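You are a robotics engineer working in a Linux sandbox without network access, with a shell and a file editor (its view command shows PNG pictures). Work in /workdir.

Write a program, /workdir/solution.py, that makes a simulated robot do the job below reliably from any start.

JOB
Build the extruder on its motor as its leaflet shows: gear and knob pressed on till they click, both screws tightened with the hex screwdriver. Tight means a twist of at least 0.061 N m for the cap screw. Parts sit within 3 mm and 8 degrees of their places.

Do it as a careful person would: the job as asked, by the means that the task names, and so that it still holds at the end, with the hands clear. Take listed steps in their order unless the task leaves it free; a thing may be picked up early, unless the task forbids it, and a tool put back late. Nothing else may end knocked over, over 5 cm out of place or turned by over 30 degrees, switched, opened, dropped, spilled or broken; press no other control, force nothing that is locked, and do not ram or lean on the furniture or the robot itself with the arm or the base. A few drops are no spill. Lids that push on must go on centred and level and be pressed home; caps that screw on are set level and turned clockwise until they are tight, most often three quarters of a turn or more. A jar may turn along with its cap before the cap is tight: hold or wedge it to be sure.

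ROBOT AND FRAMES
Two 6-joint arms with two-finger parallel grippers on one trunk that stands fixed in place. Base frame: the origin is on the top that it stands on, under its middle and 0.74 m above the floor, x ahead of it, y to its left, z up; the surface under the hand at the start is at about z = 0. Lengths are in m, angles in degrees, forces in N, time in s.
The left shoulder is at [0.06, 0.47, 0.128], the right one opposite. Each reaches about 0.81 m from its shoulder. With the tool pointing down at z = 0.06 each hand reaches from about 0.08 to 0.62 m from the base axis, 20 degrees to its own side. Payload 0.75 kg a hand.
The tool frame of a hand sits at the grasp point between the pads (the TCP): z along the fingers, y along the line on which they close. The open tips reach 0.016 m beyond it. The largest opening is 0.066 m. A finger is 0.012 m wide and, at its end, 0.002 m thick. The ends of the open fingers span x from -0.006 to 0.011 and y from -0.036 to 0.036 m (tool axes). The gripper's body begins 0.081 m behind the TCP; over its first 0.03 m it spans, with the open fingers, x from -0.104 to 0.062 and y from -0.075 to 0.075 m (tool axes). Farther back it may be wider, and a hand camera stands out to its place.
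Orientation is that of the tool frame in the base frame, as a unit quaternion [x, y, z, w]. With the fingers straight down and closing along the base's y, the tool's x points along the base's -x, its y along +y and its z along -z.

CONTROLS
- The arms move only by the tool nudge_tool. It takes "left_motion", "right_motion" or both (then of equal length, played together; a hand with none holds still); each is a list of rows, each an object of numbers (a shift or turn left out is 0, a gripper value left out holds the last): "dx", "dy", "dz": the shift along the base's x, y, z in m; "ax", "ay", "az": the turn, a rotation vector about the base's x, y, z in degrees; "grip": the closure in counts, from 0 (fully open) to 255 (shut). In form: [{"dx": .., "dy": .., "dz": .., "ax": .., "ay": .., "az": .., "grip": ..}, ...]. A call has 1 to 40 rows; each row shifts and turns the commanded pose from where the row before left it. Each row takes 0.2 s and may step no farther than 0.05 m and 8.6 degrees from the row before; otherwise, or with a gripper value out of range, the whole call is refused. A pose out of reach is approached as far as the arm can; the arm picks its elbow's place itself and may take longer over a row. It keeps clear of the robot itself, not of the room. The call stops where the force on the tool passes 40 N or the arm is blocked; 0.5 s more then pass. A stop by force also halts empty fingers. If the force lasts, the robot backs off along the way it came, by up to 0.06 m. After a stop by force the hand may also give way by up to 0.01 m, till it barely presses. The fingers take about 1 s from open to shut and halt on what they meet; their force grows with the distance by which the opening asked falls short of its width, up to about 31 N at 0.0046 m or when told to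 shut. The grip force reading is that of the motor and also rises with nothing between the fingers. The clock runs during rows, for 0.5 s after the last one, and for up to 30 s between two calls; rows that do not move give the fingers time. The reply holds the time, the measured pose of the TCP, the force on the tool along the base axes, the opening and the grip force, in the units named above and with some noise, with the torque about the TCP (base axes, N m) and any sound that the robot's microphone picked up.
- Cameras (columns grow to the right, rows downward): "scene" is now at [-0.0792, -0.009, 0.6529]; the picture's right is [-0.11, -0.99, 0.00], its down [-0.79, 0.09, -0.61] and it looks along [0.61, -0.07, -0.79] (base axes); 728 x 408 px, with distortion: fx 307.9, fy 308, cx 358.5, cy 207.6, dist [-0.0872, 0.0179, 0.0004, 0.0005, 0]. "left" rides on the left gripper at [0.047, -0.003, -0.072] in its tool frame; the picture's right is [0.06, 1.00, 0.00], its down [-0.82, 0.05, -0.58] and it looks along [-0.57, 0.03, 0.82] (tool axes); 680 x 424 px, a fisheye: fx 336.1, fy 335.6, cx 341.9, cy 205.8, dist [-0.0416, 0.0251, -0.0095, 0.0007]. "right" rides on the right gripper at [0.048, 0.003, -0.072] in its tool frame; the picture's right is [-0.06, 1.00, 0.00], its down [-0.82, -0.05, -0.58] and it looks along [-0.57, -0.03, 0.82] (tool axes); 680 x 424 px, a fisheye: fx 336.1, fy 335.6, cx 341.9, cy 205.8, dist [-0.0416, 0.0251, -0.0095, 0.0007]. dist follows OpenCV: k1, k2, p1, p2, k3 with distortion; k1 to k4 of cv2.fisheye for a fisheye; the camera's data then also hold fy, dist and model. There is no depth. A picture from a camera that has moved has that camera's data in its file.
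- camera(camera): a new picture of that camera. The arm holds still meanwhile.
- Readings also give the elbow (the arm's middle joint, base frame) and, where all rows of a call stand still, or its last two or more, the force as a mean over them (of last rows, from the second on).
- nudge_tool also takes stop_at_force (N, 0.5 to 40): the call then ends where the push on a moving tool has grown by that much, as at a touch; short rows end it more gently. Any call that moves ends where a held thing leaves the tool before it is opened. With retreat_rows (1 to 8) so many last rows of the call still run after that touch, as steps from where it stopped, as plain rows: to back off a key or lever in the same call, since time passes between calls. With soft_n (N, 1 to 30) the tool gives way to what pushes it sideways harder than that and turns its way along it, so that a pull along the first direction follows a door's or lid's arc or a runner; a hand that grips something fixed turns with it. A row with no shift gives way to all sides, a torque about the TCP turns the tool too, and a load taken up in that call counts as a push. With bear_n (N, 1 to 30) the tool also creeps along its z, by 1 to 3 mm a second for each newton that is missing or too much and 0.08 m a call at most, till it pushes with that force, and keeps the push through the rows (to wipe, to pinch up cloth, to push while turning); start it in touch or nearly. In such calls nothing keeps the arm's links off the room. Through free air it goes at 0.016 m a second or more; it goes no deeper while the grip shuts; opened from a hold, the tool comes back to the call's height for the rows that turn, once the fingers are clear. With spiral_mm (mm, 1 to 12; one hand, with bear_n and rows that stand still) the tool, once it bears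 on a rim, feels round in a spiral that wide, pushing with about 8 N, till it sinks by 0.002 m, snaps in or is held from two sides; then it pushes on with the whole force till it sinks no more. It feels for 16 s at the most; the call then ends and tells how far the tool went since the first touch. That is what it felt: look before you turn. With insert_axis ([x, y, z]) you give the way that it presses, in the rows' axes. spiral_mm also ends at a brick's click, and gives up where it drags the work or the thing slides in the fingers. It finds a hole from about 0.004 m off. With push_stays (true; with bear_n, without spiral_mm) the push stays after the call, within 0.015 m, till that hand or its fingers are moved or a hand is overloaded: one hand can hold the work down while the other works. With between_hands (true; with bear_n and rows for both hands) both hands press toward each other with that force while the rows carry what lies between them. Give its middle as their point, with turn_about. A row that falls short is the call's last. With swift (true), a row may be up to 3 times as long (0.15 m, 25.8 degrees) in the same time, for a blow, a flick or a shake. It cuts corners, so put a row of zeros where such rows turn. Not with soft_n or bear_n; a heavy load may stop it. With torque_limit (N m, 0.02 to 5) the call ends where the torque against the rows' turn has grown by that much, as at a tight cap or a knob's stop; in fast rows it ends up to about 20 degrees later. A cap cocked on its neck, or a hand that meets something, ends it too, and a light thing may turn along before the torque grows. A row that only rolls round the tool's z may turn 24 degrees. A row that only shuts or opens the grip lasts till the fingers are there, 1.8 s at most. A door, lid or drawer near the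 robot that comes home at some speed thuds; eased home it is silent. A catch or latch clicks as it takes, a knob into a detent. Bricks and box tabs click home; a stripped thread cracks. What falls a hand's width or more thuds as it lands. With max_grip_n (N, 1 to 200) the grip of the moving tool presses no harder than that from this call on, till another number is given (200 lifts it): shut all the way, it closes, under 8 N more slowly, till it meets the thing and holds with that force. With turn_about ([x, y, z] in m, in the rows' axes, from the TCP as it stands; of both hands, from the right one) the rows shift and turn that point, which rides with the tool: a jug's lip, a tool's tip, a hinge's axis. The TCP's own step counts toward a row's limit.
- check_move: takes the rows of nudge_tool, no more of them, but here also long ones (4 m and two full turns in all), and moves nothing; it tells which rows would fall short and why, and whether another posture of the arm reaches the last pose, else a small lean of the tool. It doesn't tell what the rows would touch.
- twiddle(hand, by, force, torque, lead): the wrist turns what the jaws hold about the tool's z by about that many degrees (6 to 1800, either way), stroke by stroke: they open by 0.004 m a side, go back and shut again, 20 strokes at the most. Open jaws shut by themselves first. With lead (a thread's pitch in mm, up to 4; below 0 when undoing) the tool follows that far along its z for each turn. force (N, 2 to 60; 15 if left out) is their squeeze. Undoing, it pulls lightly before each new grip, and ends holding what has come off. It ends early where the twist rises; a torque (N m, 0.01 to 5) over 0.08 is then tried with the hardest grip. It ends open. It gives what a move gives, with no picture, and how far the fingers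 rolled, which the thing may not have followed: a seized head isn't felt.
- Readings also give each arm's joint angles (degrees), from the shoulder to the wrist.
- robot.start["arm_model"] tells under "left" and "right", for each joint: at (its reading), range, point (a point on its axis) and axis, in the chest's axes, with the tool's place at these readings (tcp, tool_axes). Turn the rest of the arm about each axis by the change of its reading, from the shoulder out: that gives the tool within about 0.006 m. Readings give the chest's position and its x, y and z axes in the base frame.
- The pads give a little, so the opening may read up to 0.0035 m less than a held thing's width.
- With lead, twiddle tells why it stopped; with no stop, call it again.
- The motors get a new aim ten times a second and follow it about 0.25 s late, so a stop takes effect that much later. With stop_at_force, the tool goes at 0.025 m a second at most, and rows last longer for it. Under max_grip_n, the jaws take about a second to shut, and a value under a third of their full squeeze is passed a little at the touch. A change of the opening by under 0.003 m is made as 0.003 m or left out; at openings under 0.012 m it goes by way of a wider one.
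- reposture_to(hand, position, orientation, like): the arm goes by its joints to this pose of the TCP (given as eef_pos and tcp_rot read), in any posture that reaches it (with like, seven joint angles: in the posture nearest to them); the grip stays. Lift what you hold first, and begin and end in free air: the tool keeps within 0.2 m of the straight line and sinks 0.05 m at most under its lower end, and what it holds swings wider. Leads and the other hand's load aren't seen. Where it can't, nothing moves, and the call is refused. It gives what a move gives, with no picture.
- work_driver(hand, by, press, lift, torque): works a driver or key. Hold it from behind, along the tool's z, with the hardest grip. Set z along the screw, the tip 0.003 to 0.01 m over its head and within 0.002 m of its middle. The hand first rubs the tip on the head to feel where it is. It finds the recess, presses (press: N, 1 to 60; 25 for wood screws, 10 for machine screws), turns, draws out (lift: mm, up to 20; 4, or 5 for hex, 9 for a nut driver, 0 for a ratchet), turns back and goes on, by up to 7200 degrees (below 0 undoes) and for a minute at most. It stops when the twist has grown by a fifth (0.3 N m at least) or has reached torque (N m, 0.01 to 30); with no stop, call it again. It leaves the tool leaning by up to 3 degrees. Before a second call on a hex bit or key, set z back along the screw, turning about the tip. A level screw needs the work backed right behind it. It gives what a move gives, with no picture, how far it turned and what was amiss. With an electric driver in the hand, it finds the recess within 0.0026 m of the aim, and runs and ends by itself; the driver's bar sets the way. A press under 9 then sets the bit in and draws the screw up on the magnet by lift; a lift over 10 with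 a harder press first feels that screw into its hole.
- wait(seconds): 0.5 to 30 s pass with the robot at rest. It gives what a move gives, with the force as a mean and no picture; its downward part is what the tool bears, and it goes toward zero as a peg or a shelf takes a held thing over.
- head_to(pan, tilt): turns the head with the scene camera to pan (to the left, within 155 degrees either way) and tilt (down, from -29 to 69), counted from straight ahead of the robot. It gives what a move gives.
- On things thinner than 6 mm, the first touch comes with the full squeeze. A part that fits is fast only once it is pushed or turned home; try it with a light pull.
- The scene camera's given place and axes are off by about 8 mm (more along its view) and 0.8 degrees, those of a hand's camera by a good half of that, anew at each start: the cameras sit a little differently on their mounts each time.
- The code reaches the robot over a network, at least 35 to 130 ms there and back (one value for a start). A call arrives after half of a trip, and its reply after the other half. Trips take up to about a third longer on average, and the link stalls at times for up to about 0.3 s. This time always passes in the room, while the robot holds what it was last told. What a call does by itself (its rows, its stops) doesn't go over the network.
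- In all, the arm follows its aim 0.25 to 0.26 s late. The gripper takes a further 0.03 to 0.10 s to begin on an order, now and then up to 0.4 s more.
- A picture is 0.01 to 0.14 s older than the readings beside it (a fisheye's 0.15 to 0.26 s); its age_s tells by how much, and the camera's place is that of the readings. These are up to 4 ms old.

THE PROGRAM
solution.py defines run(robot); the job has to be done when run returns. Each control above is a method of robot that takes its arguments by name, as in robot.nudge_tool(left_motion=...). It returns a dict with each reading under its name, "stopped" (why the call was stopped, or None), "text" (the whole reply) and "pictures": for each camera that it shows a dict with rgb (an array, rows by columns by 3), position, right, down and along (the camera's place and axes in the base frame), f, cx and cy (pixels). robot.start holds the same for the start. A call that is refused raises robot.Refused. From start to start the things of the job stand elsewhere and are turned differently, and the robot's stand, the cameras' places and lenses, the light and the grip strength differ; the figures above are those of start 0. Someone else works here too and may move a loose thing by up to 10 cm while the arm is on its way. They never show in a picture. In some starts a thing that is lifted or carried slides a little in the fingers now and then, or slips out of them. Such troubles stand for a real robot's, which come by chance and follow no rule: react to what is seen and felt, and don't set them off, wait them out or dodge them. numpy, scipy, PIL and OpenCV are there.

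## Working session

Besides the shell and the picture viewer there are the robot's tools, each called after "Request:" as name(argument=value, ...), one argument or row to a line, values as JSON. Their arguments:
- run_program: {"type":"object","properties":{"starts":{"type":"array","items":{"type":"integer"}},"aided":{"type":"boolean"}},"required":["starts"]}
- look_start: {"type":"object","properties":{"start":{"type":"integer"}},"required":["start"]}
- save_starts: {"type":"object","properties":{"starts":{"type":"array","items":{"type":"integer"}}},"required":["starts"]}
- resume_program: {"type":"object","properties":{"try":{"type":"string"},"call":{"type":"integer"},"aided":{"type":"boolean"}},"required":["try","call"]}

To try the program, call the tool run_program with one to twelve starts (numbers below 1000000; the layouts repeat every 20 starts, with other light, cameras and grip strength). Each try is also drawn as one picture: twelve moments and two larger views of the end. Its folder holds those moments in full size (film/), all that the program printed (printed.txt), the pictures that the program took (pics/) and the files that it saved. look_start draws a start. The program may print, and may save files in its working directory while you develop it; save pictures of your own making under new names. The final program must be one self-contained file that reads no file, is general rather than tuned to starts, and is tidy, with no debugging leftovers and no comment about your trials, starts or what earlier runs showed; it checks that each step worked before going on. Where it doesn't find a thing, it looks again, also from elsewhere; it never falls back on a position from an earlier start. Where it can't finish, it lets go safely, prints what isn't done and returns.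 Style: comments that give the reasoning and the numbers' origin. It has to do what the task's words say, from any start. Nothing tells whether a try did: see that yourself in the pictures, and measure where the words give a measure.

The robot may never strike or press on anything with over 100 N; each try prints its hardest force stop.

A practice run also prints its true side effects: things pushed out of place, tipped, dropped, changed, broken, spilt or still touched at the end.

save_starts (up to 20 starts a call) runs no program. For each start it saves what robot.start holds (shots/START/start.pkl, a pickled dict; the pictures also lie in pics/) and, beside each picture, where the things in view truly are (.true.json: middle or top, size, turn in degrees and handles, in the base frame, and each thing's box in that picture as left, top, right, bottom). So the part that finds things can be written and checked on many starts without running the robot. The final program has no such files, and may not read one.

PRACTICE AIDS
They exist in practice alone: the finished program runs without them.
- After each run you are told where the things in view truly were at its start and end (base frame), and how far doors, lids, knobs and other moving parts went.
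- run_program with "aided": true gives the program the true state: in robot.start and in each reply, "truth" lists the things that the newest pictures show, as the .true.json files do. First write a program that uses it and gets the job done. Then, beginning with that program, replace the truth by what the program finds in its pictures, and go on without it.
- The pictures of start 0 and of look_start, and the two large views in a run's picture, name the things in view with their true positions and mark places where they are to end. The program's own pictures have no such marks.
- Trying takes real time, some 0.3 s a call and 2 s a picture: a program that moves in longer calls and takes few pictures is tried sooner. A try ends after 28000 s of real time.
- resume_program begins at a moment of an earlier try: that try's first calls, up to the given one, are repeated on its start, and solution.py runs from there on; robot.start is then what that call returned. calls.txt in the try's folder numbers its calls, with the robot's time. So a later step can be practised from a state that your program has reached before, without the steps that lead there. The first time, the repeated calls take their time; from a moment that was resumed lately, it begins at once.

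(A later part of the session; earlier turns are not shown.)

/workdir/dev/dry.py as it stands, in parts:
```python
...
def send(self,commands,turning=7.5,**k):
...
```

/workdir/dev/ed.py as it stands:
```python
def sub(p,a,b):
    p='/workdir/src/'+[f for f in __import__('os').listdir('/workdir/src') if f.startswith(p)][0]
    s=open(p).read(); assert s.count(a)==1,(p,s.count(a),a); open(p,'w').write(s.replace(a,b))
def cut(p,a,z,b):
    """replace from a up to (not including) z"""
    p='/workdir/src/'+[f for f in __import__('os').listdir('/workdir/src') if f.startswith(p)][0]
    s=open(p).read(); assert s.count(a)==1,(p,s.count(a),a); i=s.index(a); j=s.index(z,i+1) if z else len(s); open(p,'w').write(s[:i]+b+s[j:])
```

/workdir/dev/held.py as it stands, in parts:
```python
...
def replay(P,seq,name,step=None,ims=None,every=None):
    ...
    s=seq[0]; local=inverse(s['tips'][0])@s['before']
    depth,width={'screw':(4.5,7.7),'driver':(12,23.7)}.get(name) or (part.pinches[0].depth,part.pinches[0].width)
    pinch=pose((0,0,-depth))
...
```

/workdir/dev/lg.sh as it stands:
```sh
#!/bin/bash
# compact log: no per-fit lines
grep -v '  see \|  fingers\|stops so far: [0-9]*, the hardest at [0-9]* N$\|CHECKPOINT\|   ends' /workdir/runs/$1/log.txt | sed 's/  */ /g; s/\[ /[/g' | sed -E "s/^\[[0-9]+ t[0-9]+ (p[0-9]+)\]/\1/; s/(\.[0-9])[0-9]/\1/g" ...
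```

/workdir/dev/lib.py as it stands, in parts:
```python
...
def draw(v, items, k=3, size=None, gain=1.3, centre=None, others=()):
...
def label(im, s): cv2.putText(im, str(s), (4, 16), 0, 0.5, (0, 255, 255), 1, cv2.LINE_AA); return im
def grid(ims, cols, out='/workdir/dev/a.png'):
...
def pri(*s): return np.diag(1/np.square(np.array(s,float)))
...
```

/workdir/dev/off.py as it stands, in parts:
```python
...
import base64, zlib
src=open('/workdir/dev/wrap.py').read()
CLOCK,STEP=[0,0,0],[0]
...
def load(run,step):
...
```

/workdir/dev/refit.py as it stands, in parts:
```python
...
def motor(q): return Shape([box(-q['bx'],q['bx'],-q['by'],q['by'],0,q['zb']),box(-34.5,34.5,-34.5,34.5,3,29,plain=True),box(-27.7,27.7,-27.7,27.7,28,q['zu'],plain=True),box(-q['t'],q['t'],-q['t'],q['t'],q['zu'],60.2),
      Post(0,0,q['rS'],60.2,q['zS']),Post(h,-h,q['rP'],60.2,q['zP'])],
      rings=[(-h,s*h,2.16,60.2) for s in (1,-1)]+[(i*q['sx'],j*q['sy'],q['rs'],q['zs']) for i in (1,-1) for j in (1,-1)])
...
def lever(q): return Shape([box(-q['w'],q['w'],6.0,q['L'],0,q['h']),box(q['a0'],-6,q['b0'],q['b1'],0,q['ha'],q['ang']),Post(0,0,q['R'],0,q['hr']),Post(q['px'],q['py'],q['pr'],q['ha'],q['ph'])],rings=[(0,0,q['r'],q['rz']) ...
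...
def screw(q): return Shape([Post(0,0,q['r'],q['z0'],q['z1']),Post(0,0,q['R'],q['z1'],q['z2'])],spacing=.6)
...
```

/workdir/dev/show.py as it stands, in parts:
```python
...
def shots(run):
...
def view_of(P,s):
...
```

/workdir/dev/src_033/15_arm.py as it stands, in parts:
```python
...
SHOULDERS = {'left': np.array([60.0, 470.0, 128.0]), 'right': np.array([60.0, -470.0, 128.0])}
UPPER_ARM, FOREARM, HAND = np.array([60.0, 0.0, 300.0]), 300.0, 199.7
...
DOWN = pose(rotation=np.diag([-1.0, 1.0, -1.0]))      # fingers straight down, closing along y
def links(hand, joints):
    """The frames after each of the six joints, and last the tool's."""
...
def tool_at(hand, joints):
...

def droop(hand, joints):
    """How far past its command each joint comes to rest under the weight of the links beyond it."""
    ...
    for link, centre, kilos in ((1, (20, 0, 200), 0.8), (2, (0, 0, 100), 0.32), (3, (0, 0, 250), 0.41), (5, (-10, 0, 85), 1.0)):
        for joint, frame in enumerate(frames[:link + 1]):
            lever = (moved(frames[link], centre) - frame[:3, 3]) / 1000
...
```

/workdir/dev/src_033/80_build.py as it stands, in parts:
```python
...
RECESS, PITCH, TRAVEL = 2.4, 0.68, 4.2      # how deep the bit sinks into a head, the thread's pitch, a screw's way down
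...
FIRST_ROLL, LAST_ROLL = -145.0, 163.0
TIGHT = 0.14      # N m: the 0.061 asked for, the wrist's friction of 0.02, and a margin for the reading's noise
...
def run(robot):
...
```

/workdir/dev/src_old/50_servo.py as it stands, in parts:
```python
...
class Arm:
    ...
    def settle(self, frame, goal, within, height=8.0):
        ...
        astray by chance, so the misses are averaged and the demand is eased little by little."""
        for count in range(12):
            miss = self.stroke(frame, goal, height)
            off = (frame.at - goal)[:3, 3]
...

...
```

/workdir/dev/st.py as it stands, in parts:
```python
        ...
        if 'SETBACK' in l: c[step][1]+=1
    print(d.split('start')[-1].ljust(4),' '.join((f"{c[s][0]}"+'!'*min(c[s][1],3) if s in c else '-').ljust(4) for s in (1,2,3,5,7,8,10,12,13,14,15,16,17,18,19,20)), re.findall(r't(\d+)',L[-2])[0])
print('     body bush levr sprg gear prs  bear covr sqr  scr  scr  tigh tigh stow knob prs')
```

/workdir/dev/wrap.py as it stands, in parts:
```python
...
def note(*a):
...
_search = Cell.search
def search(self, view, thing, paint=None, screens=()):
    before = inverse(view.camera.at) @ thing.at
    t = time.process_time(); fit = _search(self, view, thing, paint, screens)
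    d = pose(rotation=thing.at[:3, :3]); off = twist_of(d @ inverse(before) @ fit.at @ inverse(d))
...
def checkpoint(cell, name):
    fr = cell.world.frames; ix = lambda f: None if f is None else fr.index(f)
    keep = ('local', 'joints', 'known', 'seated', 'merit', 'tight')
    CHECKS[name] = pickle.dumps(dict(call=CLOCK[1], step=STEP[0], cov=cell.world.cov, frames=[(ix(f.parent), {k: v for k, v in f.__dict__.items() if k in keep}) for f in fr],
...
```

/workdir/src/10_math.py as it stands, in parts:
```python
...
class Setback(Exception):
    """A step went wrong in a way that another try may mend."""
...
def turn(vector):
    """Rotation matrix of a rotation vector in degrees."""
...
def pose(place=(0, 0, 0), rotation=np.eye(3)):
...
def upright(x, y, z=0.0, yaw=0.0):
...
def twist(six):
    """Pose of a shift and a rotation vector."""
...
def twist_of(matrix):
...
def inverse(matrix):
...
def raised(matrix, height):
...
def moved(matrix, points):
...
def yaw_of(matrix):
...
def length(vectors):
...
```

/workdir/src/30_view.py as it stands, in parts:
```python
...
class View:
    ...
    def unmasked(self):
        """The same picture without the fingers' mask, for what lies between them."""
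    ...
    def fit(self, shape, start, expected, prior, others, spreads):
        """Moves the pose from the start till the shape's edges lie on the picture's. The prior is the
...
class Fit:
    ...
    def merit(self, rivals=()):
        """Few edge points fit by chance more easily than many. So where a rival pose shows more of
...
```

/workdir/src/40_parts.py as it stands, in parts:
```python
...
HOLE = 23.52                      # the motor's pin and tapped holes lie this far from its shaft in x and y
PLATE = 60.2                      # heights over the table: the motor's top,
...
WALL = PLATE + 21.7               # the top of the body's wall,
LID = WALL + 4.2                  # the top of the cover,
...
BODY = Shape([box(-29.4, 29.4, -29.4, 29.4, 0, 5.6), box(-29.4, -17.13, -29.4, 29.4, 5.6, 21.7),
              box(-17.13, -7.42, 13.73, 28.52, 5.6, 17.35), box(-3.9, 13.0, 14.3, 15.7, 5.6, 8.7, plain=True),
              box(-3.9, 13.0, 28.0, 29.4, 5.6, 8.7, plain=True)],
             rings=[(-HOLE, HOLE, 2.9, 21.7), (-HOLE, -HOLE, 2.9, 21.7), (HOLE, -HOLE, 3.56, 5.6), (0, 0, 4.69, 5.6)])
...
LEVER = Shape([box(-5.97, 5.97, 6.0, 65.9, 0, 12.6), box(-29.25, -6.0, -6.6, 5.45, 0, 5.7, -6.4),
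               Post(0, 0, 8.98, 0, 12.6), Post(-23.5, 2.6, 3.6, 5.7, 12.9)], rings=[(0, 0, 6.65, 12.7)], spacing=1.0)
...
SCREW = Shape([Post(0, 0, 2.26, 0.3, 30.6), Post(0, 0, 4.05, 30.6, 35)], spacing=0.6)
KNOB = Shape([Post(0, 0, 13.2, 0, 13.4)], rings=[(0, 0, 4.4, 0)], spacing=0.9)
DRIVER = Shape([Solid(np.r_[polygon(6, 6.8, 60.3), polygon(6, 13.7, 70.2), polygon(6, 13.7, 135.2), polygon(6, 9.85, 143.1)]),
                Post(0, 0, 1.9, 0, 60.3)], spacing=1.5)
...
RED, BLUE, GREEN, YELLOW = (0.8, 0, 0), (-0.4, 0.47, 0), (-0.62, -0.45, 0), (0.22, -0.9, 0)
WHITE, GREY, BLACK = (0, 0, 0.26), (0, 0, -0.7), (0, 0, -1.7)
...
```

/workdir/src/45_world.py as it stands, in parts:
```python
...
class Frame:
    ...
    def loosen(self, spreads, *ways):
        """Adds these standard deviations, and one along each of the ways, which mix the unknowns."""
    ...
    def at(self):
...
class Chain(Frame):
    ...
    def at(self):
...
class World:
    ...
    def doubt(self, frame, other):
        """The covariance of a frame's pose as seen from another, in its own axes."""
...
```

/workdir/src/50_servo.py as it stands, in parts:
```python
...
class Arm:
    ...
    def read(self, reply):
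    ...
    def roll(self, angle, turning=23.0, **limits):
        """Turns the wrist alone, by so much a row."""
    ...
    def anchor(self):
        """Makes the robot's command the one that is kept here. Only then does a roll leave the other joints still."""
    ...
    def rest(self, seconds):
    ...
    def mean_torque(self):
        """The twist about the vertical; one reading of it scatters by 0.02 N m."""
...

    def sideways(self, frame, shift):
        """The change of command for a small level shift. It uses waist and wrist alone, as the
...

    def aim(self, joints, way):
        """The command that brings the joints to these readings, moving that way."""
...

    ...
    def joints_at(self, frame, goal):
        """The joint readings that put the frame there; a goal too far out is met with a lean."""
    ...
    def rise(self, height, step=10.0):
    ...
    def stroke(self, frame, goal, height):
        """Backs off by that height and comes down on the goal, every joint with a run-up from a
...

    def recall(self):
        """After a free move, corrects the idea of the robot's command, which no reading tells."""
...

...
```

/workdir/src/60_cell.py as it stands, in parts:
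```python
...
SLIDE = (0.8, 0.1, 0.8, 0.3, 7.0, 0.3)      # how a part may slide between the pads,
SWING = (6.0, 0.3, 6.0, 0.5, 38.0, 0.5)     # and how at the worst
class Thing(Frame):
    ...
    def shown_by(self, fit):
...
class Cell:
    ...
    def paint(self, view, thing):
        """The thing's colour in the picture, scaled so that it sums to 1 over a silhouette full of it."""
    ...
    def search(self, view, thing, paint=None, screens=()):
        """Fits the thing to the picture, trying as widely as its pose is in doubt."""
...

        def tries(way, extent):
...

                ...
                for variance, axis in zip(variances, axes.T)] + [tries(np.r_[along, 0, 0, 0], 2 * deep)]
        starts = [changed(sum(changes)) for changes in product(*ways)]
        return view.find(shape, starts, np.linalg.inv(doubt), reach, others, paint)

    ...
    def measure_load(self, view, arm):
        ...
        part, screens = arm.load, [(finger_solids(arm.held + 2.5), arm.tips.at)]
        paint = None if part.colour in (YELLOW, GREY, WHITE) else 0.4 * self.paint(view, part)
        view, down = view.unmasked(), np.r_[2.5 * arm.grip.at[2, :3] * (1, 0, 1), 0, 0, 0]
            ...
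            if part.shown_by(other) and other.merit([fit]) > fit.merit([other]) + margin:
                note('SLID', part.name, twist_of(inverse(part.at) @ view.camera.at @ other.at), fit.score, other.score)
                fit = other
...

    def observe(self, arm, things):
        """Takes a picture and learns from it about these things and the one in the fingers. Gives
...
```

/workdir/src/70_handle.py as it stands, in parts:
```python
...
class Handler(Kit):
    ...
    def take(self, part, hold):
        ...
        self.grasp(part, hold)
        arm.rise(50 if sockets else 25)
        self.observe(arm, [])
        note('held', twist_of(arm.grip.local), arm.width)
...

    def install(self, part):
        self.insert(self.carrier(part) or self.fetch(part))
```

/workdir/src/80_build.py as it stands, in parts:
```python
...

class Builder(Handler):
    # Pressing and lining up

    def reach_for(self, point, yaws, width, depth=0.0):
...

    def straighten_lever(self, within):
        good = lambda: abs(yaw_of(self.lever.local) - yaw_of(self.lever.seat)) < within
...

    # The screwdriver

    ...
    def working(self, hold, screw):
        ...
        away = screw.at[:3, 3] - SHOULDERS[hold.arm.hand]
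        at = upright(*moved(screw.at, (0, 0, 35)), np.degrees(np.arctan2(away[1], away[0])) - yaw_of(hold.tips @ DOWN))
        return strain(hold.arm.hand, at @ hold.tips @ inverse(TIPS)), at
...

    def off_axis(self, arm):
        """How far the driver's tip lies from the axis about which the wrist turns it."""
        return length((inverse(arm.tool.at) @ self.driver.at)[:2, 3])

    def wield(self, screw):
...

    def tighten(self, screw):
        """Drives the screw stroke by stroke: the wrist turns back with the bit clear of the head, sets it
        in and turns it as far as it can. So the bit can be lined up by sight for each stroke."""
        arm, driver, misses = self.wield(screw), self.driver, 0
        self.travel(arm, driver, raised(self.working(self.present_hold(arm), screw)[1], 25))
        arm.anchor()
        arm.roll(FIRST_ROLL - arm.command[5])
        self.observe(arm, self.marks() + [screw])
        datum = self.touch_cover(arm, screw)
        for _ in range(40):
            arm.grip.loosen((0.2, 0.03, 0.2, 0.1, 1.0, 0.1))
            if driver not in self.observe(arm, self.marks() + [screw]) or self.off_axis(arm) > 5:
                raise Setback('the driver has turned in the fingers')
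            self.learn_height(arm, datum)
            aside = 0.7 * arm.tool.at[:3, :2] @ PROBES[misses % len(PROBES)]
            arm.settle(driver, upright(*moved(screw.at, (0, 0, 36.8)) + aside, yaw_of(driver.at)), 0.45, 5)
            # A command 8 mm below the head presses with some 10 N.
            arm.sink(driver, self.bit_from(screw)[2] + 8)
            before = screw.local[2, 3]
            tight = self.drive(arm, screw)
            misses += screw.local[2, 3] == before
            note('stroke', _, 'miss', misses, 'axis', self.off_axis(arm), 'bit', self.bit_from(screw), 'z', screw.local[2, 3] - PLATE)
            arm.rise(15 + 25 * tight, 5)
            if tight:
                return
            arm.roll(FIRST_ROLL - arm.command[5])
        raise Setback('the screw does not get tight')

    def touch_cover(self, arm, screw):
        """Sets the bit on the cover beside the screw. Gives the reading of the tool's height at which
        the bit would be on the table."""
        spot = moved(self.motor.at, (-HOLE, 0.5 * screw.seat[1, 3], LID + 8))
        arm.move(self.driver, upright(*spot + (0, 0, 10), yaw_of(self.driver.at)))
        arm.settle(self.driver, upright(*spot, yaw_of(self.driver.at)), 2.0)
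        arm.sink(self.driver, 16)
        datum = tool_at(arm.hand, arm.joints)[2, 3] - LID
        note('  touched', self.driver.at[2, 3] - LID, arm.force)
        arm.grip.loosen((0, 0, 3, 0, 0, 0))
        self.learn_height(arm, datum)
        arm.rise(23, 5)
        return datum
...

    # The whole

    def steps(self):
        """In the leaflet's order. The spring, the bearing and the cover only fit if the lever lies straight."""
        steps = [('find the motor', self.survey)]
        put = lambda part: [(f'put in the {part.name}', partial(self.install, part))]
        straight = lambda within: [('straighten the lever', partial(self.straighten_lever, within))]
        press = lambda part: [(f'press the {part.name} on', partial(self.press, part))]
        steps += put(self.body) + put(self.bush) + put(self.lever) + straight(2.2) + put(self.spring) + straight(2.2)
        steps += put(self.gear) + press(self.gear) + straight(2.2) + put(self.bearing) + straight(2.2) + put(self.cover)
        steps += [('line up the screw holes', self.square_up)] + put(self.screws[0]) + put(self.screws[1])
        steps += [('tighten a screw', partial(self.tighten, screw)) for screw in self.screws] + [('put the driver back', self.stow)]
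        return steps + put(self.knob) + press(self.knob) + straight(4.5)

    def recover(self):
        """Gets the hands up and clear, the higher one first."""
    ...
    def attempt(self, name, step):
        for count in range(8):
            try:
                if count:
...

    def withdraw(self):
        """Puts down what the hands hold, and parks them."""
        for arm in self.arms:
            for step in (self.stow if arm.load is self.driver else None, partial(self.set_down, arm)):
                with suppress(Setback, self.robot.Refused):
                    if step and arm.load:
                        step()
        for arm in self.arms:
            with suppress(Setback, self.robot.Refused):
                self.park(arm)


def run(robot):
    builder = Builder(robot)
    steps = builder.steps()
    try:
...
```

View /workdir/dev/a.png

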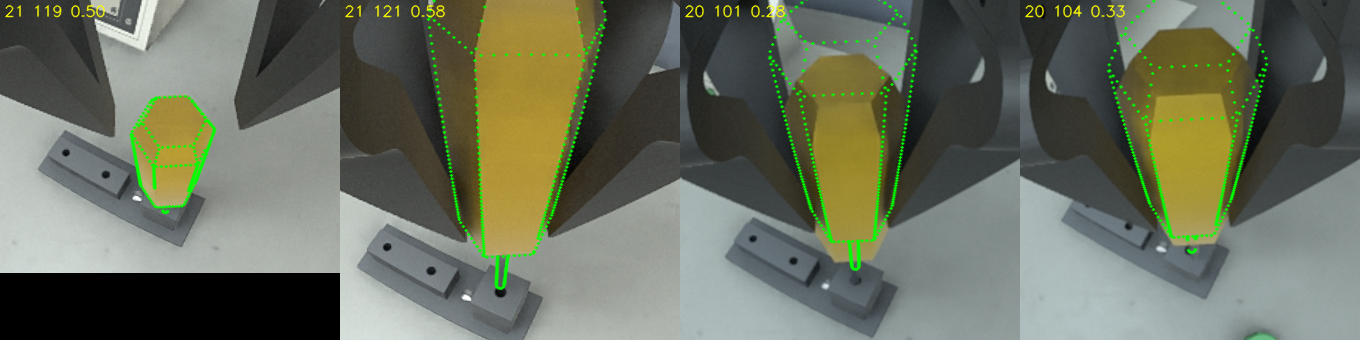

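```bash
cd /workdir/dev; ./lg.sh 033_start20 120 | sed -n '/STEP 16/,$p' | grep -v 'settled\|feel' | head -40; grep -h "took driver" ../runs/033*/log.txt | awk '{print $NF}' | tr '\n' ' '
```

```text
p96 STEP 16 tighten a screw
p97 WIELD 0.0 right
p100 took driver [0.0 0.2 -0.2 0.1 0.2 -0.0] width 23.2
p101 held [0. 0. -14.5 0. 0. 0. ] 23.2
p102 touched 1.7 [2.5 2.4 17.2]
p103 SLID driver [0.0 -0.1 0.3 -1.8 -9.7 -0.6] 0.5
p103 SETBACK tighten a screw the driver has turned in the fingers
p105 SLID driver [0.6 0.1 3.9 1.6 10.9 0.0] 0.5
p105 SETBACK tighten a screw the driver has turned in the fingers
p107 grip [-0.4 0.1 -8.0 0.5 5.3 -0.1] doubt [0.4 0.2 1.0 0.1 0.2 0.1]
p107 lower -0.8 lag -0.8 push 0.7
p107 lowered [0.6 0.1 5.1 -0.1 0.0 0. ]
p108 placed driver [-0.3 0.2 0.0 -0.5 1.4 0.0] True
p109 WIELD 0.0 right
p112 took driver [-0.6 0.9 0.6 0.1 0.0 -0.1] width 23.2
p113 held [0.0 0.0 -14.5 1.3 0.0 0.4] 23.2
p114 touched -1.3 [1. 1.7 16.7]
p115 stroke 0 miss 1 axis 2.6 bit [2.7 2.0 -0.4 ] z -0.0
p116 SLID driver [0.9 -0.1 -0.4 -1.7 -2.3 -0.3] 0.5
p116 SETBACK tighten a screw the driver has turned in the fingers
p118 grip [1.0 -0.0 -16.0 -0.9 -4.4 -0.0] doubt [0.3 0.2 1. 0.1 0.1 0.1]
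p118 lower -0.3 lag -0.3 push 0.3
p118 lowered [-0.7 -0.1 5.6 -0.0 0.2 -0.1]
p119 placed driver [-0.1 -0.2 0.1 -0.7 1.3 0.1] True
p120 WIELD 0.0 right
p123 took driver [0.3 0.1 0.7 -0.0 -0.0 -0.4] width 23.2
p124 held [-0.1 0.1 -14.6 1.1 -0.3 0.2] 23.2
p125 touched -1.5 [1.9 1.9 14.6]
p126 stroke 0 miss 1 axis 4.2 bit [3.1 1.9 -0.8] z -0.0
p127 SLID driver [1.2 -0.0 -0.8 -1.5 -1.3 -0.4] 0.5
p127 SETBACK tighten a screw the driver has turned in the fingers
p129 grip [1.1 0.0 -16.7 -0.7 -3.9 -0.1] doubt [0.3 0.2 1. 0.1 0.1 0.1]
p129 lower 0.0 lag 0.0 push 0.8
p129 lowered [0.3 0.5 6.0 -0.1 -0.0 0.0]
p130 placed driver [-0.0 -0.2 0.1 -1.7 1.1 0.2] True
p131 WIELD 0.0 right
p134 took driver [-0.2 0.2 0.7 0.2 0.0 -0.2] width 23.2
p135 held [0.0 0.1 -14.5 0.0 -0.5 0.3] 23.2
p136 touched -1.0 [2.3 0.7 17. ]
p137 in at -143.8 [0.7 1.4 -3.1] axis [2.9 2.8]
23.20 23.20 23.20 23.20 23.20 23.20 23.30 23.40 23.20 23.20 23.20 23.20 23.20 23.10 23.40 23.20 23.40 23.20 23.20 23.20 23.20 23.20 
```

```bash
cd /workdir/dev; grep "fingers" ../runs/033_start20/log.txt | head -8 | awk '{printf "%s ",$NF}'; python3 - <<'EOF'
from show import *
ims=[]
P,S=shots('033_start20')
for p in (100,101,102,113):
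    s=[s for s in S if s['pic']==p and s['name']=='driver'][0]; v=view_of(P,s)
    starts=[s['before']@pose((0,0,89))@twist([0,0,dz,0,a,0])@pose((0,0,-89)) for dz in range(-30,7,4) for a in (-12,-6,0,6,12)]
    fits=[v.fit(DRIVER,a,a,pri(3,1,3,1,3,1),[],(3,2.5,2,1.5,1,1)) for a in starts]
    f=max(fits,key=lambda f:f.merit(fits)); print(p,f.score,twist_of(inverse(s['before']@pose((0,0,89)))@f.at@pose((0,0,89))))
    v.free[:]=1
    ims.append(label(draw(v,[(DRIVER,f.at)],k=1,size=340,centre=(340,190)),f"{s['pic']} {f.score:.2f}"))
grid(ims,4)
EOF
```

```text
0.93 0.91 0.97 0.94 0.95 0.93 0.97 0.92 100 0.5447056666243502 [-0.26 -0.27  0.99  0.03 -0.14 -0.41]
101 0.41491026118331165 [ -0.19   0.05 -16.33  -0.86   0.67  -0.12]
102 0.4610882536680537 [ -0.11   0.04 -16.29  -0.79   0.42  -0.12]
113 0.41580524866760843 [-0.05  0.33  1.54 -0.51 -2.52 -0.53]
```

View /workdir/dev/a.png

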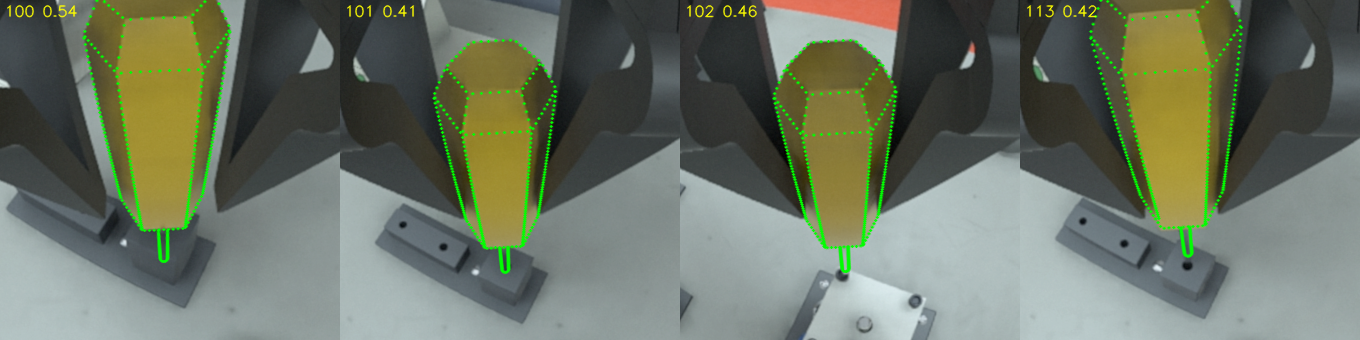

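```bash
cd /workdir; cat > /tmp/e1.py <<'EOF'
import sys; sys.path.insert(0,'/workdir/dev')
from ed import *
cut('60',"        paint = None if part.colour in (YELLOW, GREY, WHITE)","                note('SLID'",'''        paint = 0.4 * self.paint(view, part) if part.shape in (BODY, LEVER, SCREW, KNOB, DRIVER) else None
        view, down = view.unmasked(), np.r_[arm.grip.at[2, :3] * (1, 0, 1), 0, 0, 0]
        fit = self.search(view, part, paint, screens)
        # The driver's long handle can't swing between the pads, but it can slide a long way.
        for wider, sunk, margin in ((SLIDE, 2.5, 0.1), (SLIDE, 12, 0.1) if part.shape is DRIVER else (SWING, 2.5, 0.2)):
            if part.shown_by(fit) and fit.merit() > part.merit - 0.1:
                break
            before = self.world.cov.copy()
            arm.grip.loosen(wider, sunk * down)
            other = self.search(view, part, paint, screens)
            if part.shown_by(other) and other.merit([fit]) > fit.merit([other]) + margin:
''')
EOF
python3 /tmp/e1.py; cd dev; sed -i "s/'driver':(12,23.7)/'driver':(14.5,23.7)/" held.py; python3 held.py driver 033_start20:3 033_start21:3 033_start34:2 2>&1 | cut -c1-110 | sed 's/  */ /g' | head -30; python3 - <<'EOF'
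import pickle,glob,numpy as np
for r in sorted(glob.glob('/workdir/runs/033*')):
    log=pickle.load(open(r+'/log.pkl','rb'))[0]
    w=[round(1000*l[2][h+'_width'],1) for l in log if 'torque_limit' in l[1] for h in ('left','right') if h+'_motion' in l[1]]
    if w: print(r[-2:],min(w),max(w),end='; ')
EOF
```

```text
033_start20
 p101 False merit 0.42 grip [ 0. 0. -14.5 0. 0. 0. ] 8.7s
 p102 True merit 0.49 grip [ 0.26 0.04 -14.38 0.42 -0.16 0.02] 0.6s
 p103 True merit 0.53 grip [ 1.06 -0.03 -14.34 -0.02 -3.2 -0.13] 0.6s
033_start20
 p113 True merit 0.80 grip [ 0.02 0.08 -14.51 0.99 -0.06 0.12] 27.7s
 p114 True merit 0.84 grip [ 0.03 0.07 -14.53 1.16 -0.04 0.17] 0.7s
 p115 True merit 0.85 grip [ 0.14 0.04 -14.54 0.79 -1.46 0.22] 0.5s
033_start20
 p124 True merit 0.79 grip [ -0.09 0.1 -14.55 0.82 -0.28 0.08] 27.7s
 p125 True merit 0.86 grip [ -0.21 0.14 -14.6 0.81 -0.52 0.09] 0.7s
 p126 True merit 0.86 grip [ -0.02 0.09 -14.61 0.52 -1.77 0.15] 0.5s
033_start20
 p135 True merit 0.83 grip [ 0.09 0.06 -14.49 0.06 -0.33 0.09] 27.2s
 p136 True merit 0.86 grip [ 0.13 0.07 -14.49 0.07 -0.48 0.12] 0.7s
 p137 True merit 0.85 grip [ 0.25 0.09 -14.48 -0.25 -1.52 0.07] 0.7s
033_start20
 p157 True merit 0.85 grip [ 0.06 0.06 -14.5 -0.21 -0.27 0.06] 28.8s
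 p158 True merit 0.89 grip [ 0.02 0.05 -14.52 -0.17 -0.52 0.09] 0.7s
 p159 True merit 0.84 grip [ 0.27 0.03 -14.48 -0.27 -1.07 0.13] 0.5s
033_start20
 p168 True merit 0.83 grip [ -0.08 0.08 -14.54 0.34 -0.12 0.06] 10.9s
 p169 True merit 0.89 grip [ -0.1 0.09 -14.57 0.38 -0.29 0.08] 0.7s
 p170 True merit 0.89 grip [ -0.06 0.06 -14.59 0.24 -1.27 0.12] 0.5s
033_start21
 p121 True merit 0.88 grip [ -0.07 0.03 -14.53 0.23 0.05 0.13] 18.3s
 p122 True merit 0.91 grip [ -0.09 0.04 -14.56 0.24 0.03 0.2 ] 0.9s
 p123 True merit 0.92 grip [ 0.08 0.05 -14.55 -0.04 -1.21 0.21] 0.9s
033_start34
 p130 True merit 0.83 grip [ -0.15 0.06 -14.55 0.15 -0.99 0.17] 35.8s
20 23.2 23.2; 21 23.3 23.4; 23 23.2 23.2; 25 23.1 23.3; 31 23.2 23.4; 34 23.2 23.2; 37 23.2 23.2; 
```

```bash
cd /workdir; cat > /tmp/e1.py <<'EOF'
import sys; sys.path.insert(0,'/workdir/dev')
from ed import *
cut('60',"        # The driver's long handle can't swing","            if part.shown_by(other) and",'''        for wider, margin in ((SLIDE, 0.1), (SWING, 0.2)):
            if part.shown_by(fit) and fit.merit() > part.merit - 0.1:
                break
            before = self.world.cov.copy()
            if part.shape is DRIVER and wider is SWING:
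                # Its long handle can't swing far between the pads, but it can slide a long way.
                other, margin = self.search(view, part, paint, screens, range(-33, 0, 3)), 0.1
                arm.grip.loosen(SLIDE, 15 * down)
            else:
                arm.grip.loosen(wider, 2.5 * down)
                other = self.search(view, part, paint, screens)
''')
sub('60','''    def search(self, view, thing, paint=None, screens=()):
        """Fits the thing to the picture, trying as widely as its pose is in doubt."""''','''    def search(self, view, thing, paint=None, screens=(), shifts=(0,)):
        """Fits the thing to the picture, trying as widely as its pose is in doubt, at these shifts along its z."""''')
sub('60',"        starts = [changed(sum(changes)) for changes in product(*ways)]","        starts = [changed(sum(changes)) @ pose((0, 0, z)) for changes in product(*ways) for z in shifts]")
s=open('/workdir/dev/wrap.py').read().replace("def search(self, view, thing, paint=None, screens=()):","def search(self, view, thing, paint=None, screens=(), *more):").replace("_search(self, view, thing, paint, screens)","_search(self, view, thing, paint, screens, *more)").replace("'merit', 'tight')","'merit', 'upset')"); open('/workdir/dev/wrap.py','w').write(s)
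EOF
python3 /tmp/e1.py; cd dev; python3 held.py driver 033_start20:3 033_start34:2 2>&1 | cut -c1-110 | sed 's/  */ /g' | head -12
```

```text
033_start20
 SLID driver [ -1.84 -1.73 -16.46 -1.12 1.03 -0.03] 0.30 0.47
 p101 True merit 0.68 grip [0.56 0.03 0.08 0.3 1.33 0.02] 3.9s
 p102 True merit 0.81 grip [0.44 0.01 0.36 0.43 1.11 0.06] 0.8s
 SLID driver [ 9.35 8.58 13.78 5.81 -6.54 1.01] 0.21 0.60
 p103 True merit 0.96 grip [-0.67 0.02 -5.51 -0.5 -6.62 -0.3 ] 2.9s
033_start20
 p113 True merit 0.80 grip [ 0.02 0.08 -14.51 0.99 -0.06 0.12] 11.4s
 p114 True merit 0.84 grip [ 0.03 0.07 -14.53 1.16 -0.04 0.17] 0.6s
 p115 True merit 0.85 grip [ 0.14 0.04 -14.54 0.79 -1.46 0.22] 0.5s
033_start20
 p124 True merit 0.79 grip [ -0.09 0.1 -14.55 0.82 -0.28 0.08] 10.8s
```

```bash
cd /workdir; cat dev/exp8.py | head -40; dev/lg.sh 034_start25 140 | grep -v STEP | sed -n '8,42p'
```

```text
def HOOK(b):
    rng=np.random.default_rng(1)
    for arm,spot in ((b.arms[0],(267,-100)),(b.arms[0],(316,-7)),(b.arms[1],(316,47))):
        tip=Frame(b.world,arm.tool,pose((0,0,89)),np.zeros(6))
        away=np.array(spot)-SHOULDERS[arm.hand][:2]
        goal=hand_pose((*spot,97),np.degrees(np.arctan2(away[1],away[0])),0)
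        b.travel(arm,tip,raised(goal,12)); arm.anchor(); arm.roll(-145-arm.command[5])
        def rec(s): note(s,(tip.at-goal)[:3,3],'res',(arm.joints-arm.command-droop(arm.hand,arm.joints))[:5],arm.way[:5],arm.force[2])
        def shift(change,rows=2):
            way=np.where(np.abs(change)>0.01,np.sign(change),arm.way)
            start=arm.command+(way-arm.way)*SLACK; arm.way=way
            arm.send([start+change*(i+1)/rows for i in range(rows)])
        def dip(z):
            r=length((tip.at[:3,3]-SHOULDERS[arm.hand])[:2])
            shift(np.degrees((tip.at[2,3]-goal[2,3]-z)/r)*np.eye(6)[1],3)
        def relax():
            keep=np.eye(6)[1]; arm.send([arm.command-arm.way*SLACK*(1-keep)]); arm.way=arm.way*keep
        g=lambda: pose(goal[:3,3],tip.at[:3,:3])
        note('POS',spot,stretch(arm.hand,arm.tool.at))
        for k in range(3):
            arm.settle(tip,pose(goal[:3,3],hand_pose((0,0,0),yaw_of(tip.at@DOWN),0)[:3,:3]),0.45,5); rec('settled')
            if k: relax(); rec('relaxed')
            for n in range(2):
                dip(-5); rec(' dip-5')
                arm.roll(163-arm.command[5],12,torque_limit=0.06); rec(' rolled')
                dip(12); rec(' up12')
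                arm.roll(-145-arm.command[5]); rec(' back')
                dip(0); rec(' dip0')
        for k in range(10):
            want=rng.normal(size=2)*1.0; at=tip.at[:3,3]
            shift(arm.sideways(tip,want)); got=tip.at[:3,3]-at
            relax(); note('side',want,got,tip.at[:3,3]-at)
p0 dip0 [-1.7 0.7 -1. ] res [0.0 -0.6 -0.0 -0.0 -0.2] [1. 1. 1. 1. -1.] -1.1
p0 dip-5 [-2.4 -0.6 -6.0] res [0.0 -0.5 0.0 -0.0 -0.0] [1. 1. 1. 1. -1.] -1.7
p0 rolled [-2.2 0.4 -7.1] res [0.0 -0.3 0.0 0.0 -0.2] [1. 1. 1. 1. -1.] 1.2
p0 up12 [-2.6 0.8 14.0] res [0.0 0.7 -0.0 0.0 0.0] [1. -1. 1. 1. -1.] 1.1
p0 back [-2.0 1.2 15.5] res [0.0 0.5 -0.0 0. -0.0] [1. -1. 1. 1. -1.] -1.2
p0 dip0 [-2.5 0.4 -1.6 ] res [0.1 -0.4 -0.2 -0.0 0.0] [1. 1. 1. 1. -1.] -1.4
p0 settled 6 [-0.0 -0.5 0.3 ]
p0 settled [-0.0 -0.5 0.3 ] res [0.0 -0.9 -0.1 -0.3 -0.1] [1. 1. 1. 1. -1.] 1.6
p0 relaxed [-0.5 -1.4 -0.8 ] res [0.0 -0.7 0.3 -0.0 -0.0] [0. 1. 0. 0. -0.] -2.1
p0 dip-5 [-0.5 -0.3 -3.1 ] res [0.0 -0.8 0.0 0.0 -0.0] [0. 1. 0. 0. -0.] 0.3
p0 rolled [-0.5 -0.8 -5.4] res [0.1 -0.4 0.0 -0.1 0.0] [0. 1. 0. 0. -0.] 0.9
p0 up12 [-0.1 0.4 12.8] res [0.1 0.7 0.0 -0.0 0.0] [0. -1. 0. 0. -0.] -1.1
p0 back [0.7 0.7 15.1] res [0.1 0.4 0.0 -0.1 -0.1] [0. -1. 0. 0. -0.] -0.1
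p0 dip0 [0.6 0.0 -1.3 ] res [0.0 -0.6 -0.0 -0.1 -0.1] [0. 1. 0. 0. -0.] -0.6
p0 dip-5 [0.5 0.1 -5.6] res [0.0 -0.5 0.0 -0.1 -0.2] [0. 1. 0. 0. -0.] -1.1
p0 rolled [-1.1 -0.3 -7.3] res [0.1 -0.3 0.0 0.0 -0.0] [0. 1. 0. 0. -0.] -0.3
p0 up12 [0.2 1.5 13.6] res [0.1 0.8 -0.0 -0.0 -0.1] [0. -1. 0. 0. -0.] -1.2
p0 back [2.1 0.6 15.2] res [-0.0 0.6 -0.0 -0.0 -0.1] [0. -1. 0. 0. -0.] 1.8
p0 dip0 [1.3 -0.0 0.1 ] res [-0.0 -0.8 0.1 0.0 -0.3] [0. 1. 0. 0. -0.] 0.3
p0 settled 11 [0.3 -0.3 0.8 ]
p0 settled [0.3 -0.3 0.8 ] res [-0.1 -0.6 -0.4 -0.0 0.0] [1. 1. 1. 1. -1.] 2.3
p0 relaxed [0.7 -0.7 0.5 ] res [-0.0 -0.5 0.0 0.0 -0.1] [0. 1. 0. 0. -0.] 1.6
p0 dip-5 [0.9 -0.5 -4.9] res [0.0 -0.5 -0.0 -0.0 -0.2 ] [0. 1. 0. 0. -0.] -0.5
p0 rolled [-0.5 -0.3 -6.5] res [0.1 -0.4 0.1 0.0 -0.2] [0. 1. 0. 0. -0.] -0.3
p0 up12 [-0.0 0.7 12.3] res [0.1 0.8 0.1 0. -0.2] [0. -1. 0. 0. -0.] 0.3
p0 back [0.1 -0.4 14.7] res [0.1 0.5 0.0 -0.0 0.0] [0. -1. 0. 0. -0.] -1.6
p0 dip0 [-0.0 0.1 0.3 ] res [0.1 -0.9 0.3 -0.0 -0.4] [0. 1. 0. 0. -0.] 1.1
p0 dip-5 [-0.3 -0.4 -5.1] res [0.1 -0.9 0.3 -0. -0.4 ] [0. 1. 0. 0. -0.] 1.9
p0 rolled [-0.2 -0.4 -8.4] res [0.1 -0.4 0.2 -0.0 -0.3] [0. 1. 0. 0. -0.] 1.1
p0 up12 [0.3 1.0 12.2] res [0.0 0.8 0.2 0.0 -0.4] [0. -1. 0. 0. -0.] -0.2
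p0 back [0.1 -0.0 15.3] res [0.1 0.3 0.3 -0.0 -0.3] [0. -1. 0. 0. -0.] 0.4
p0 dip0 [-0.3 -0.8 -1.7 ] res [0.0 -0.7 0.3 0.0 -0.3] [0. 1. 0. 0. -0.] -1.1
p0 side [0.3 0.8] [0.5 0.9 -0.4 ] [0.5 0.9 -0.4 ]
p0 side [0.3 -1.3 ] [-0.4 -1.4 -0.1 ] [-0.6 -1.6 -0.1 ]
p0 side [0.9 0.4] [0.6 0.5 -0.1 ] [0.9 0.7 -0.2 ]
```

```bash
cd /workdir; cat > /tmp/e1.py <<'EOF'
import sys; sys.path.insert(0,'/workdir/dev')
from ed import *
cut('15',"def droop(hand, joints):","        for joint, frame in enumerate",'''def droop(hand, joints, push=0.0):
    """How far past its command each joint comes to rest under the weight of the links beyond it, less
    an upward push on the tool, in N."""
    frames, torques = links(hand, joints), np.zeros(6)
    for link, centre, kilos in ((1, (20, 0, 200), 0.8), (2, (0, 0, 100), 0.32), (3, (0, 0, 250), 0.41), (5, (-10, 0, 85), 1.0),
                                (5, (0, 0, HAND), -push / 9.81)):
''')
cut('50',"    def sideways(self, frame, shift):","    def aim(self, joints, way):",'')
sub('50',"    def recall(self):",'''    def poise(self, tip, point, lifts=(0,), push=0.0):
        """Stands the tool upright with the tip, given in its frame, at these heights over the point in
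        turn, or pushing on it. While the wrist rolls, the other joints creep to where command and load
        balance, so only the shoulder is commanded past its friction. It is level with the work and
        lifts the tip straight up. Gives what the other joints miss."""
        level = turn((0, 0, yaw_of(self.tool.at @ DOWN))) @ DOWN[:3, :3]
        joints = self.joints_at(self.tool, pose(point - level @ tip, level))
        command, reach = joints - droop(self.hand, joints, push) + self.lead, length((point - SHOULDERS[self.hand])[:2])
        command[5] = self.command[5]
        self.send([command - np.eye(6)[1] * (np.degrees(lift / reach) + (0.55 if lift >= lifts[0] > 0 else -0.55)) for lift in lifts])
        self.way = np.zeros(6)
        return (joints - self.joints) * (1, 0, 1, 1, 1, 0)

    def recall(self):''')
cut('80',"    def tighten(self, screw):","    # The whole",'''    def tighten(self, screw):
        """Drives the screw stroke by stroke: the wrist turns back with the bit clear of the head, sets it
        in and turns it as far as it can. So the bit can be lined up by sight for each stroke."""
        arm, misses = self.wield(screw), 0
        self.travel(arm, self.driver, raised(self.working(self.present_hold(arm), screw)[1], 30))
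        self.watch_driver(arm, screw)
        datum = self.touch_cover(arm, screw)
        for _ in range(30):
            self.watch_driver(arm, screw)
            height = tool_at(arm.hand, arm.joints)[2, 3] - datum
            if abs(height - self.driver.at[2, 3]) > 3.5:
                raise Setback('the driver has slid in the fingers')
            self.learn_height(self.driver, height, 0.2)
            self.land(arm, head_of(screw) + 0.8 * arm.tool.at[:3, :2] @ PROBES[misses])
            before = screw.local[2, 3]
            tight = self.drive(arm, screw)
            misses += screw.local[2, 3] == before
            note('stroke', _, 'miss', misses, 'axis', self.off_axis(arm), 'bit', self.bit_from(screw), 'z', screw.local[2, 3] - PLATE)
            arm.poise(self.tip(arm) * (0, 0, 1), head_of(screw), (3, 8, 15))
            if tight:
                return arm.rise(25)
            if misses == len(PROBES):
                self.stow()      # to be taken afresh
                raise Setback('the bit does not find the recess')
            self.turn_back(arm)
        raise Setback('the screw does not get tight')

    def watch_driver(self, arm, screw):
        """Measures driver and screw. The driver pivots between the pads under a newton or two at its tip."""
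        arm.grip.loosen((0.2, 0.03, 0.2, 0.1, 1.0, 0.1))
        if self.driver not in self.observe(arm, self.marks() + [screw]) or self.off_axis(arm) > 5:
            arm.rise(30)
            self.stow()
            raise Setback('the driver has turned in the fingers')

    @staticmethod
    def turn_back(arm):
        arm.anchor()
        arm.roll(FIRST_ROLL - arm.command[5])

    def land(self, arm, point):
        """Sets the bit on the point and leans on it. The joints come to rest some 0.7 mm astray by chance,
        so it may take a few tries."""
        for count in range(8):
            miss = arm.poise(self.tip(arm), point, (7, 7, 4, 2, 0))
            if length((self.driver.at[:3, 3] - point)[:2]) < 0.6 + 0.1 * count:
                break
            arm.lead = arm.lead + 0.25 * miss
        note('  landed', count + 1, self.driver.at[:3, 3] - point, 'lead', arm.lead)
        arm.poise(self.tip(arm), point - (0, 0, RECESS), (0, 0), PUSH)

    def touch_cover(self, arm, screw):
        """Sets the bit on the cover beside the screw. Gives the reading of the tool's height at which the
        bit would be on the table: the joints tell its height far better than the camera that looks down along it."""
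        spot = moved(self.motor.at, (-HOLE, 0.5 * screw.seat[1, 3], LID))
        arm.poise(self.tip(arm), spot, (30,))
        self.turn_back(arm)
        self.watch_driver(arm, screw)
        arm.poise(self.tip(arm), spot, (25, 19, 13))
        self.land(arm, spot)
        arm.rest(0.5)
        datum = tool_at(arm.hand, arm.joints)[2, 3] - LID
        note('  touched', self.driver.at[:3, 3] - spot, arm.force)
        arm.grip.loosen((0, 0, 3, 0, 0, 0))
        self.learn_height(self.driver, LID, 0.2)
        arm.poise(self.tip(arm), spot, (3, 12, 24))
        return datum

    def bit_from(self, screw):
        return self.driver.at[:3, 3] - head_of(screw)

    def feel_for_recess(self, arm, screw):
        """Turns the bit on the head, by a face of the hexagon and a half at the most, till it has dropped
        in. If it drops much deeper than the recess is, it has gone over the head's edge."""
        for _ in range(6):
            off = self.bit_from(screw)
            note('  feel', off, arm.torque, arm.force[2])
            if length(off[:2]) > 3.2 or off[2] < -RECESS - 1.8:
                return False
            if off[2] < -0.55 * RECESS:
                return True
            arm.roll(18, 9.1, torque_limit=0.08)
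        return False

    def drive(self, arm, screw):
        """One stroke, from the bit's landing on the head to the end of the wrist's range. Gives whether
        the screw is tight."""
        start, sunk, tight = arm.joints[5], 0.0, False
        try:
            if not self.feel_for_recess(arm, screw):
                return False
            start, sunk = arm.joints[5], self.bit_from(screw)[2] + RECESS
            # With the wrist's axis over the screw, a driver that has turned between the pads comes straight again.
            arm.poise(self.tip(arm) * (0, 0, 1), head_of(screw) - (0, 0, RECESS), push=PUSH)
            arm.roll(LAST_ROLL - arm.command[5], 12, torque_limit=0.06)
        except Setback as stop:
            if 'torque' not in str(stop):
                raise
            # The twist grows by 0.0065 N m a degree once the head is down.
            while not tight and arm.command[5] < LAST_ROLL:
                arm.roll(5, 2.6)
                tight = arm.torque > TIGHT - 0.03 and arm.mean_torque() > TIGHT
                note('  twist', arm.joints[5], arm.torque, tight, self.bit_from(screw))
            # It would hold the bit fast in the recess.
            arm.roll(-4)
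        height = np.clip(screw.local[2, 3] + sunk / 2 - PITCH * (arm.joints[5] - start) / 360, PLATE - TRAVEL - 0.5, PLATE - 0.01)
        screw.put(self.motor, pose((*screw.seat[:2, 3], height)), (0.15, 0.15, 0.4, 0.2, 0.2, 0))
        if tight and height > PLATE - TRAVEL / 2:
            raise Setback('the screw binds before its head is down')
        return tight

''')
sub('80','''    def off_axis(self, arm):
        """How far the driver's tip lies from the axis about which the wrist turns it."""
        return length((inverse(arm.tool.at) @ self.driver.at)[:2, 3])
''','''    def tip(self, arm):
        """The driver's tip in the frame of the tool, about whose z the wrist turns it."""
        return (inverse(arm.tool.at) @ self.driver.at)[:3, 3]

    def off_axis(self, arm):
        return length(self.tip(arm)[:2])
''')
sub('80',"upright(*moved(screw.at, (0, 0, 35)), np.degrees","upright(*head_of(screw), np.degrees")
sub('80','''

class Builder(Handler):''','''PUSH = 8.0        # N, to keep the bit in the recess


def head_of(screw):
    return moved(screw.at, (0, 0, 35))


class Builder(Handler):''')
cut('80',"    def straighten_lever(self, within):","    # The screwdriver",'''    def straighten_lever(self, within=2.2):
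        good = lambda: abs(yaw_of(self.lever.local) - yaw_of(self.lever.seat)) < within
        if not good():
            self.squeeze([self.lever], moved(self.lever.seat, (0, 59, 10)), 90, 11.9, good)

    def square_up(self):
        """Body and cover are equally wide, so one squeeze across both lines up their screw holes, which
        are 0.75 mm wider all round than the screws. Once a screw is in, it keeps them so."""
        holes, parts = np.array([(-HOLE, HOLE, 0), (-HOLE, -HOLE, 0)]), [self.body, self.cover]
        if not self.screws[0].seated or self.screws[1].parent is not self.holder:
            self.squeeze(parts, (-14, 0, WALL - 3), 0, 58.8, lambda: max(length((moved(part.local, holes) - holes)[:, :2]).max() for part in parts) < 0.8)

''')
cut('70',"    def install(self, part):",None,'''    def install(self, part, prepare=None):
        if prepare and not self.carrier(part):
            prepare()
        self.insert(self.carrier(part) or self.fetch(part))
''')
cut('80',"    def steps(self):","    def recover(self):",'''    def steps(self):
        """In the leaflet's order. What goes in after the lever only fits if the lever lies straight."""
        put = lambda part, prepare=None: (f'put in the {part.name}', partial(self.install, part, prepare))
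        press = lambda part: (f'press the {part.name} on', partial(self.press, part))
        straight = self.straighten_lever
        return [('find the motor', self.survey), put(self.body), put(self.bush), put(self.lever), put(self.spring, straight),
                put(self.gear, straight), press(self.gear), put(self.bearing, straight), put(self.cover, straight),
                *(put(screw, self.square_up) for screw in self.screws),
                *(('tighten a screw', partial(self.tighten, screw)) for screw in self.screws),
                ('put the driver back', self.stow), put(self.knob), press(self.knob), ('straighten the lever', partial(straight, 4.5))]

''')
sub('80',"        for count in range(8):\n            try:","        for count in range(12):\n            try:")
cut('80',"    def withdraw(self):","\n\ndef run(robot):",'''    def withdraw(self):
        """Puts down what the hands hold, and parks them."""
        for arm in self.arms:
            for step in [self.stow] * (arm.load is self.driver) + [partial(self.set_down, arm)]:
                with suppress(Unfinished):
                    self.attempt('let go', lambda: arm.load and step())
        for arm in self.arms:
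            with suppress(Unfinished):
                self.attempt('park', partial(self.park, arm))
''')
sub('70',"        arm.rise(50 if sockets else 25)\n","        arm.rise(25 + 0.75 * part.entry * bool(sockets) + 10 * (part is self.driver))\n")
EOF
python3 /tmp/e1.py; sed -i 's/(1,2,3,5,7,8,10,12,13,14,15,16,17,18,19,20)/range(1,16)/; s/covr sqr  scr/covr scr/' dev/st.py; cat dev/dry.py | head -50
```

```text
# dry run with an ideal robot and ideal sight: dry.py first_step layouts...
from lib import *
NAMES = dict(body='extruder body', bush='pivot bush', lever='tension lever', spring='pressure spring', gear='drive gear', bearing='idler bearing', cover='extruder cover', knob='feed knob')
class R:
    class Refused(Exception): pass
PATH=[]
def send(self,commands,turning=7.5,**k):
    commands=[j for a,b in zip([self.command]+commands,commands) for j in self.divided(a,b,turning)]
    for c in commands:
        self.joints=self.chain.joints=c+droop(self.hand,c)-self.way*SLACK; self.command=c
        if k.get('torque_limit'): continue
        PATH.append((self.hand,self.joints.copy()))
        if CHECK[0]:
            b=CHECK[0]; pts=lambda a:np.r_[moved(a.tips.at,hand_points(a.width)),np.linspace(*[f[:3,3] for f in links(a.hand,a.joints)[2:5:2]],8)]
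            o=[a for a in b.arms if a is not self][0]
            d=cKDTree(pts(o)).query(pts(self))[0].min(); STAT['hands']=min(STAT.get('hands',999),d)
            if d<7: import inspect as I; print('      near',round(d,1),self.hand,self.tips.at[:3,3].round(),o.tips.at[:3,3].round(),self.width,o.width,[f'{f.function}' for f in I.stack()[2:5]])
            if o.load: STAT['load']=min(STAT.get('load',999),o.load.shape.distance(moved(inverse(o.load.at),pts(self))).min())
            STAT['clear']=min(STAT.get('clear',999),b.clearance(moved(self.tips.at,PALM_POINTS)))
CHECK,STAT=[None],{}
Arm.send=send; Arm.rest=lambda s,t:None; Arm.anchor=lambda s:None
def open_to(s,w):
    s.width=w if w>0 else 23.2
    if not w: print('    grasp',s.hand,s.joints.round(),s.tips.at[:3,3].round(),'along',s.tips.at[:3,2].round(2))
Arm.open_to=open_to
Cell.observe=lambda s,arm,things:things+[arm.load]
Kit.find=lambda s,p:None
Builder.tighten=lambda s,screw:(lambda arm:(s.travel(arm,s.driver,raised(s.working(s.present_hold(arm),screw)[1],30)),print('    work',arm.hand,arm.joints.round(),round(stretch(arm.hand,arm.chain.at))),arm.roll(130-arm.command[5])))(s.wield(screw))
for st in map(int,sys.argv[1:]):
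    r=R(); r.start=pickle.load(open(f'../shots/{st}/start.pkl','rb'))
    truth=[t for f in glob.glob(f'../shots/{st}/pics/*.true.json') for t in json.load(open(f))['things']]
    d=1000*np.array([t for t in truth if t['name']=='hex screwdriver'][0]['centre'])
    b=Builder(r); b.motor.put(None,upright(d[0]-53,d[1]+251),np.zeros(6)); b.holder.put(None,upright(d[0]+2,d[1]+1),np.zeros(6))
    for p in b.things:
        p.known=p is not b.knob
        if isinstance(p,Part): p.put(p.base,p.seat,np.zeros(6)); p.seated=p is not b.driver
    f=f'../runs/020_start{st}/checks.pkl'
    if os.path.exists(f):
        C=pickle.load(open(f,'rb')); stt=pickle.loads(C[max((k for k in C if k.isdigit()),key=int)])
        m=np.unpackbits(stt['obstacles'])[:CELLS[...,0].size*len(LEVELS)].reshape(*CELLS.shape[:2],-1)
        sp=lambda mask:CELL*cv2.distanceTransform(np.uint8(mask),cv2.DIST_L2,5)
        b.distances=np.stack([sp(m[...,i]==0)-sp(m[...,i]>0) for i in range(len(LEVELS))],-1)
    print(st,b.motor.at[:2,3].round()); STAT.clear(); PATH.clear(); VERBOSE[0]=0; globals().update(note=lambda *a: a[0]=="MEET" and print("   ",*a));  t0=time.process_time()
    for a in b.arms: b.park(a)
    CHECK[0]=b
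    try:
        for s in b.screws: b.tighten(s)
        b.stow()
    except (Setback,Unfinished) as e: print('  FAIL',e)
    CHECK[0]=None
```

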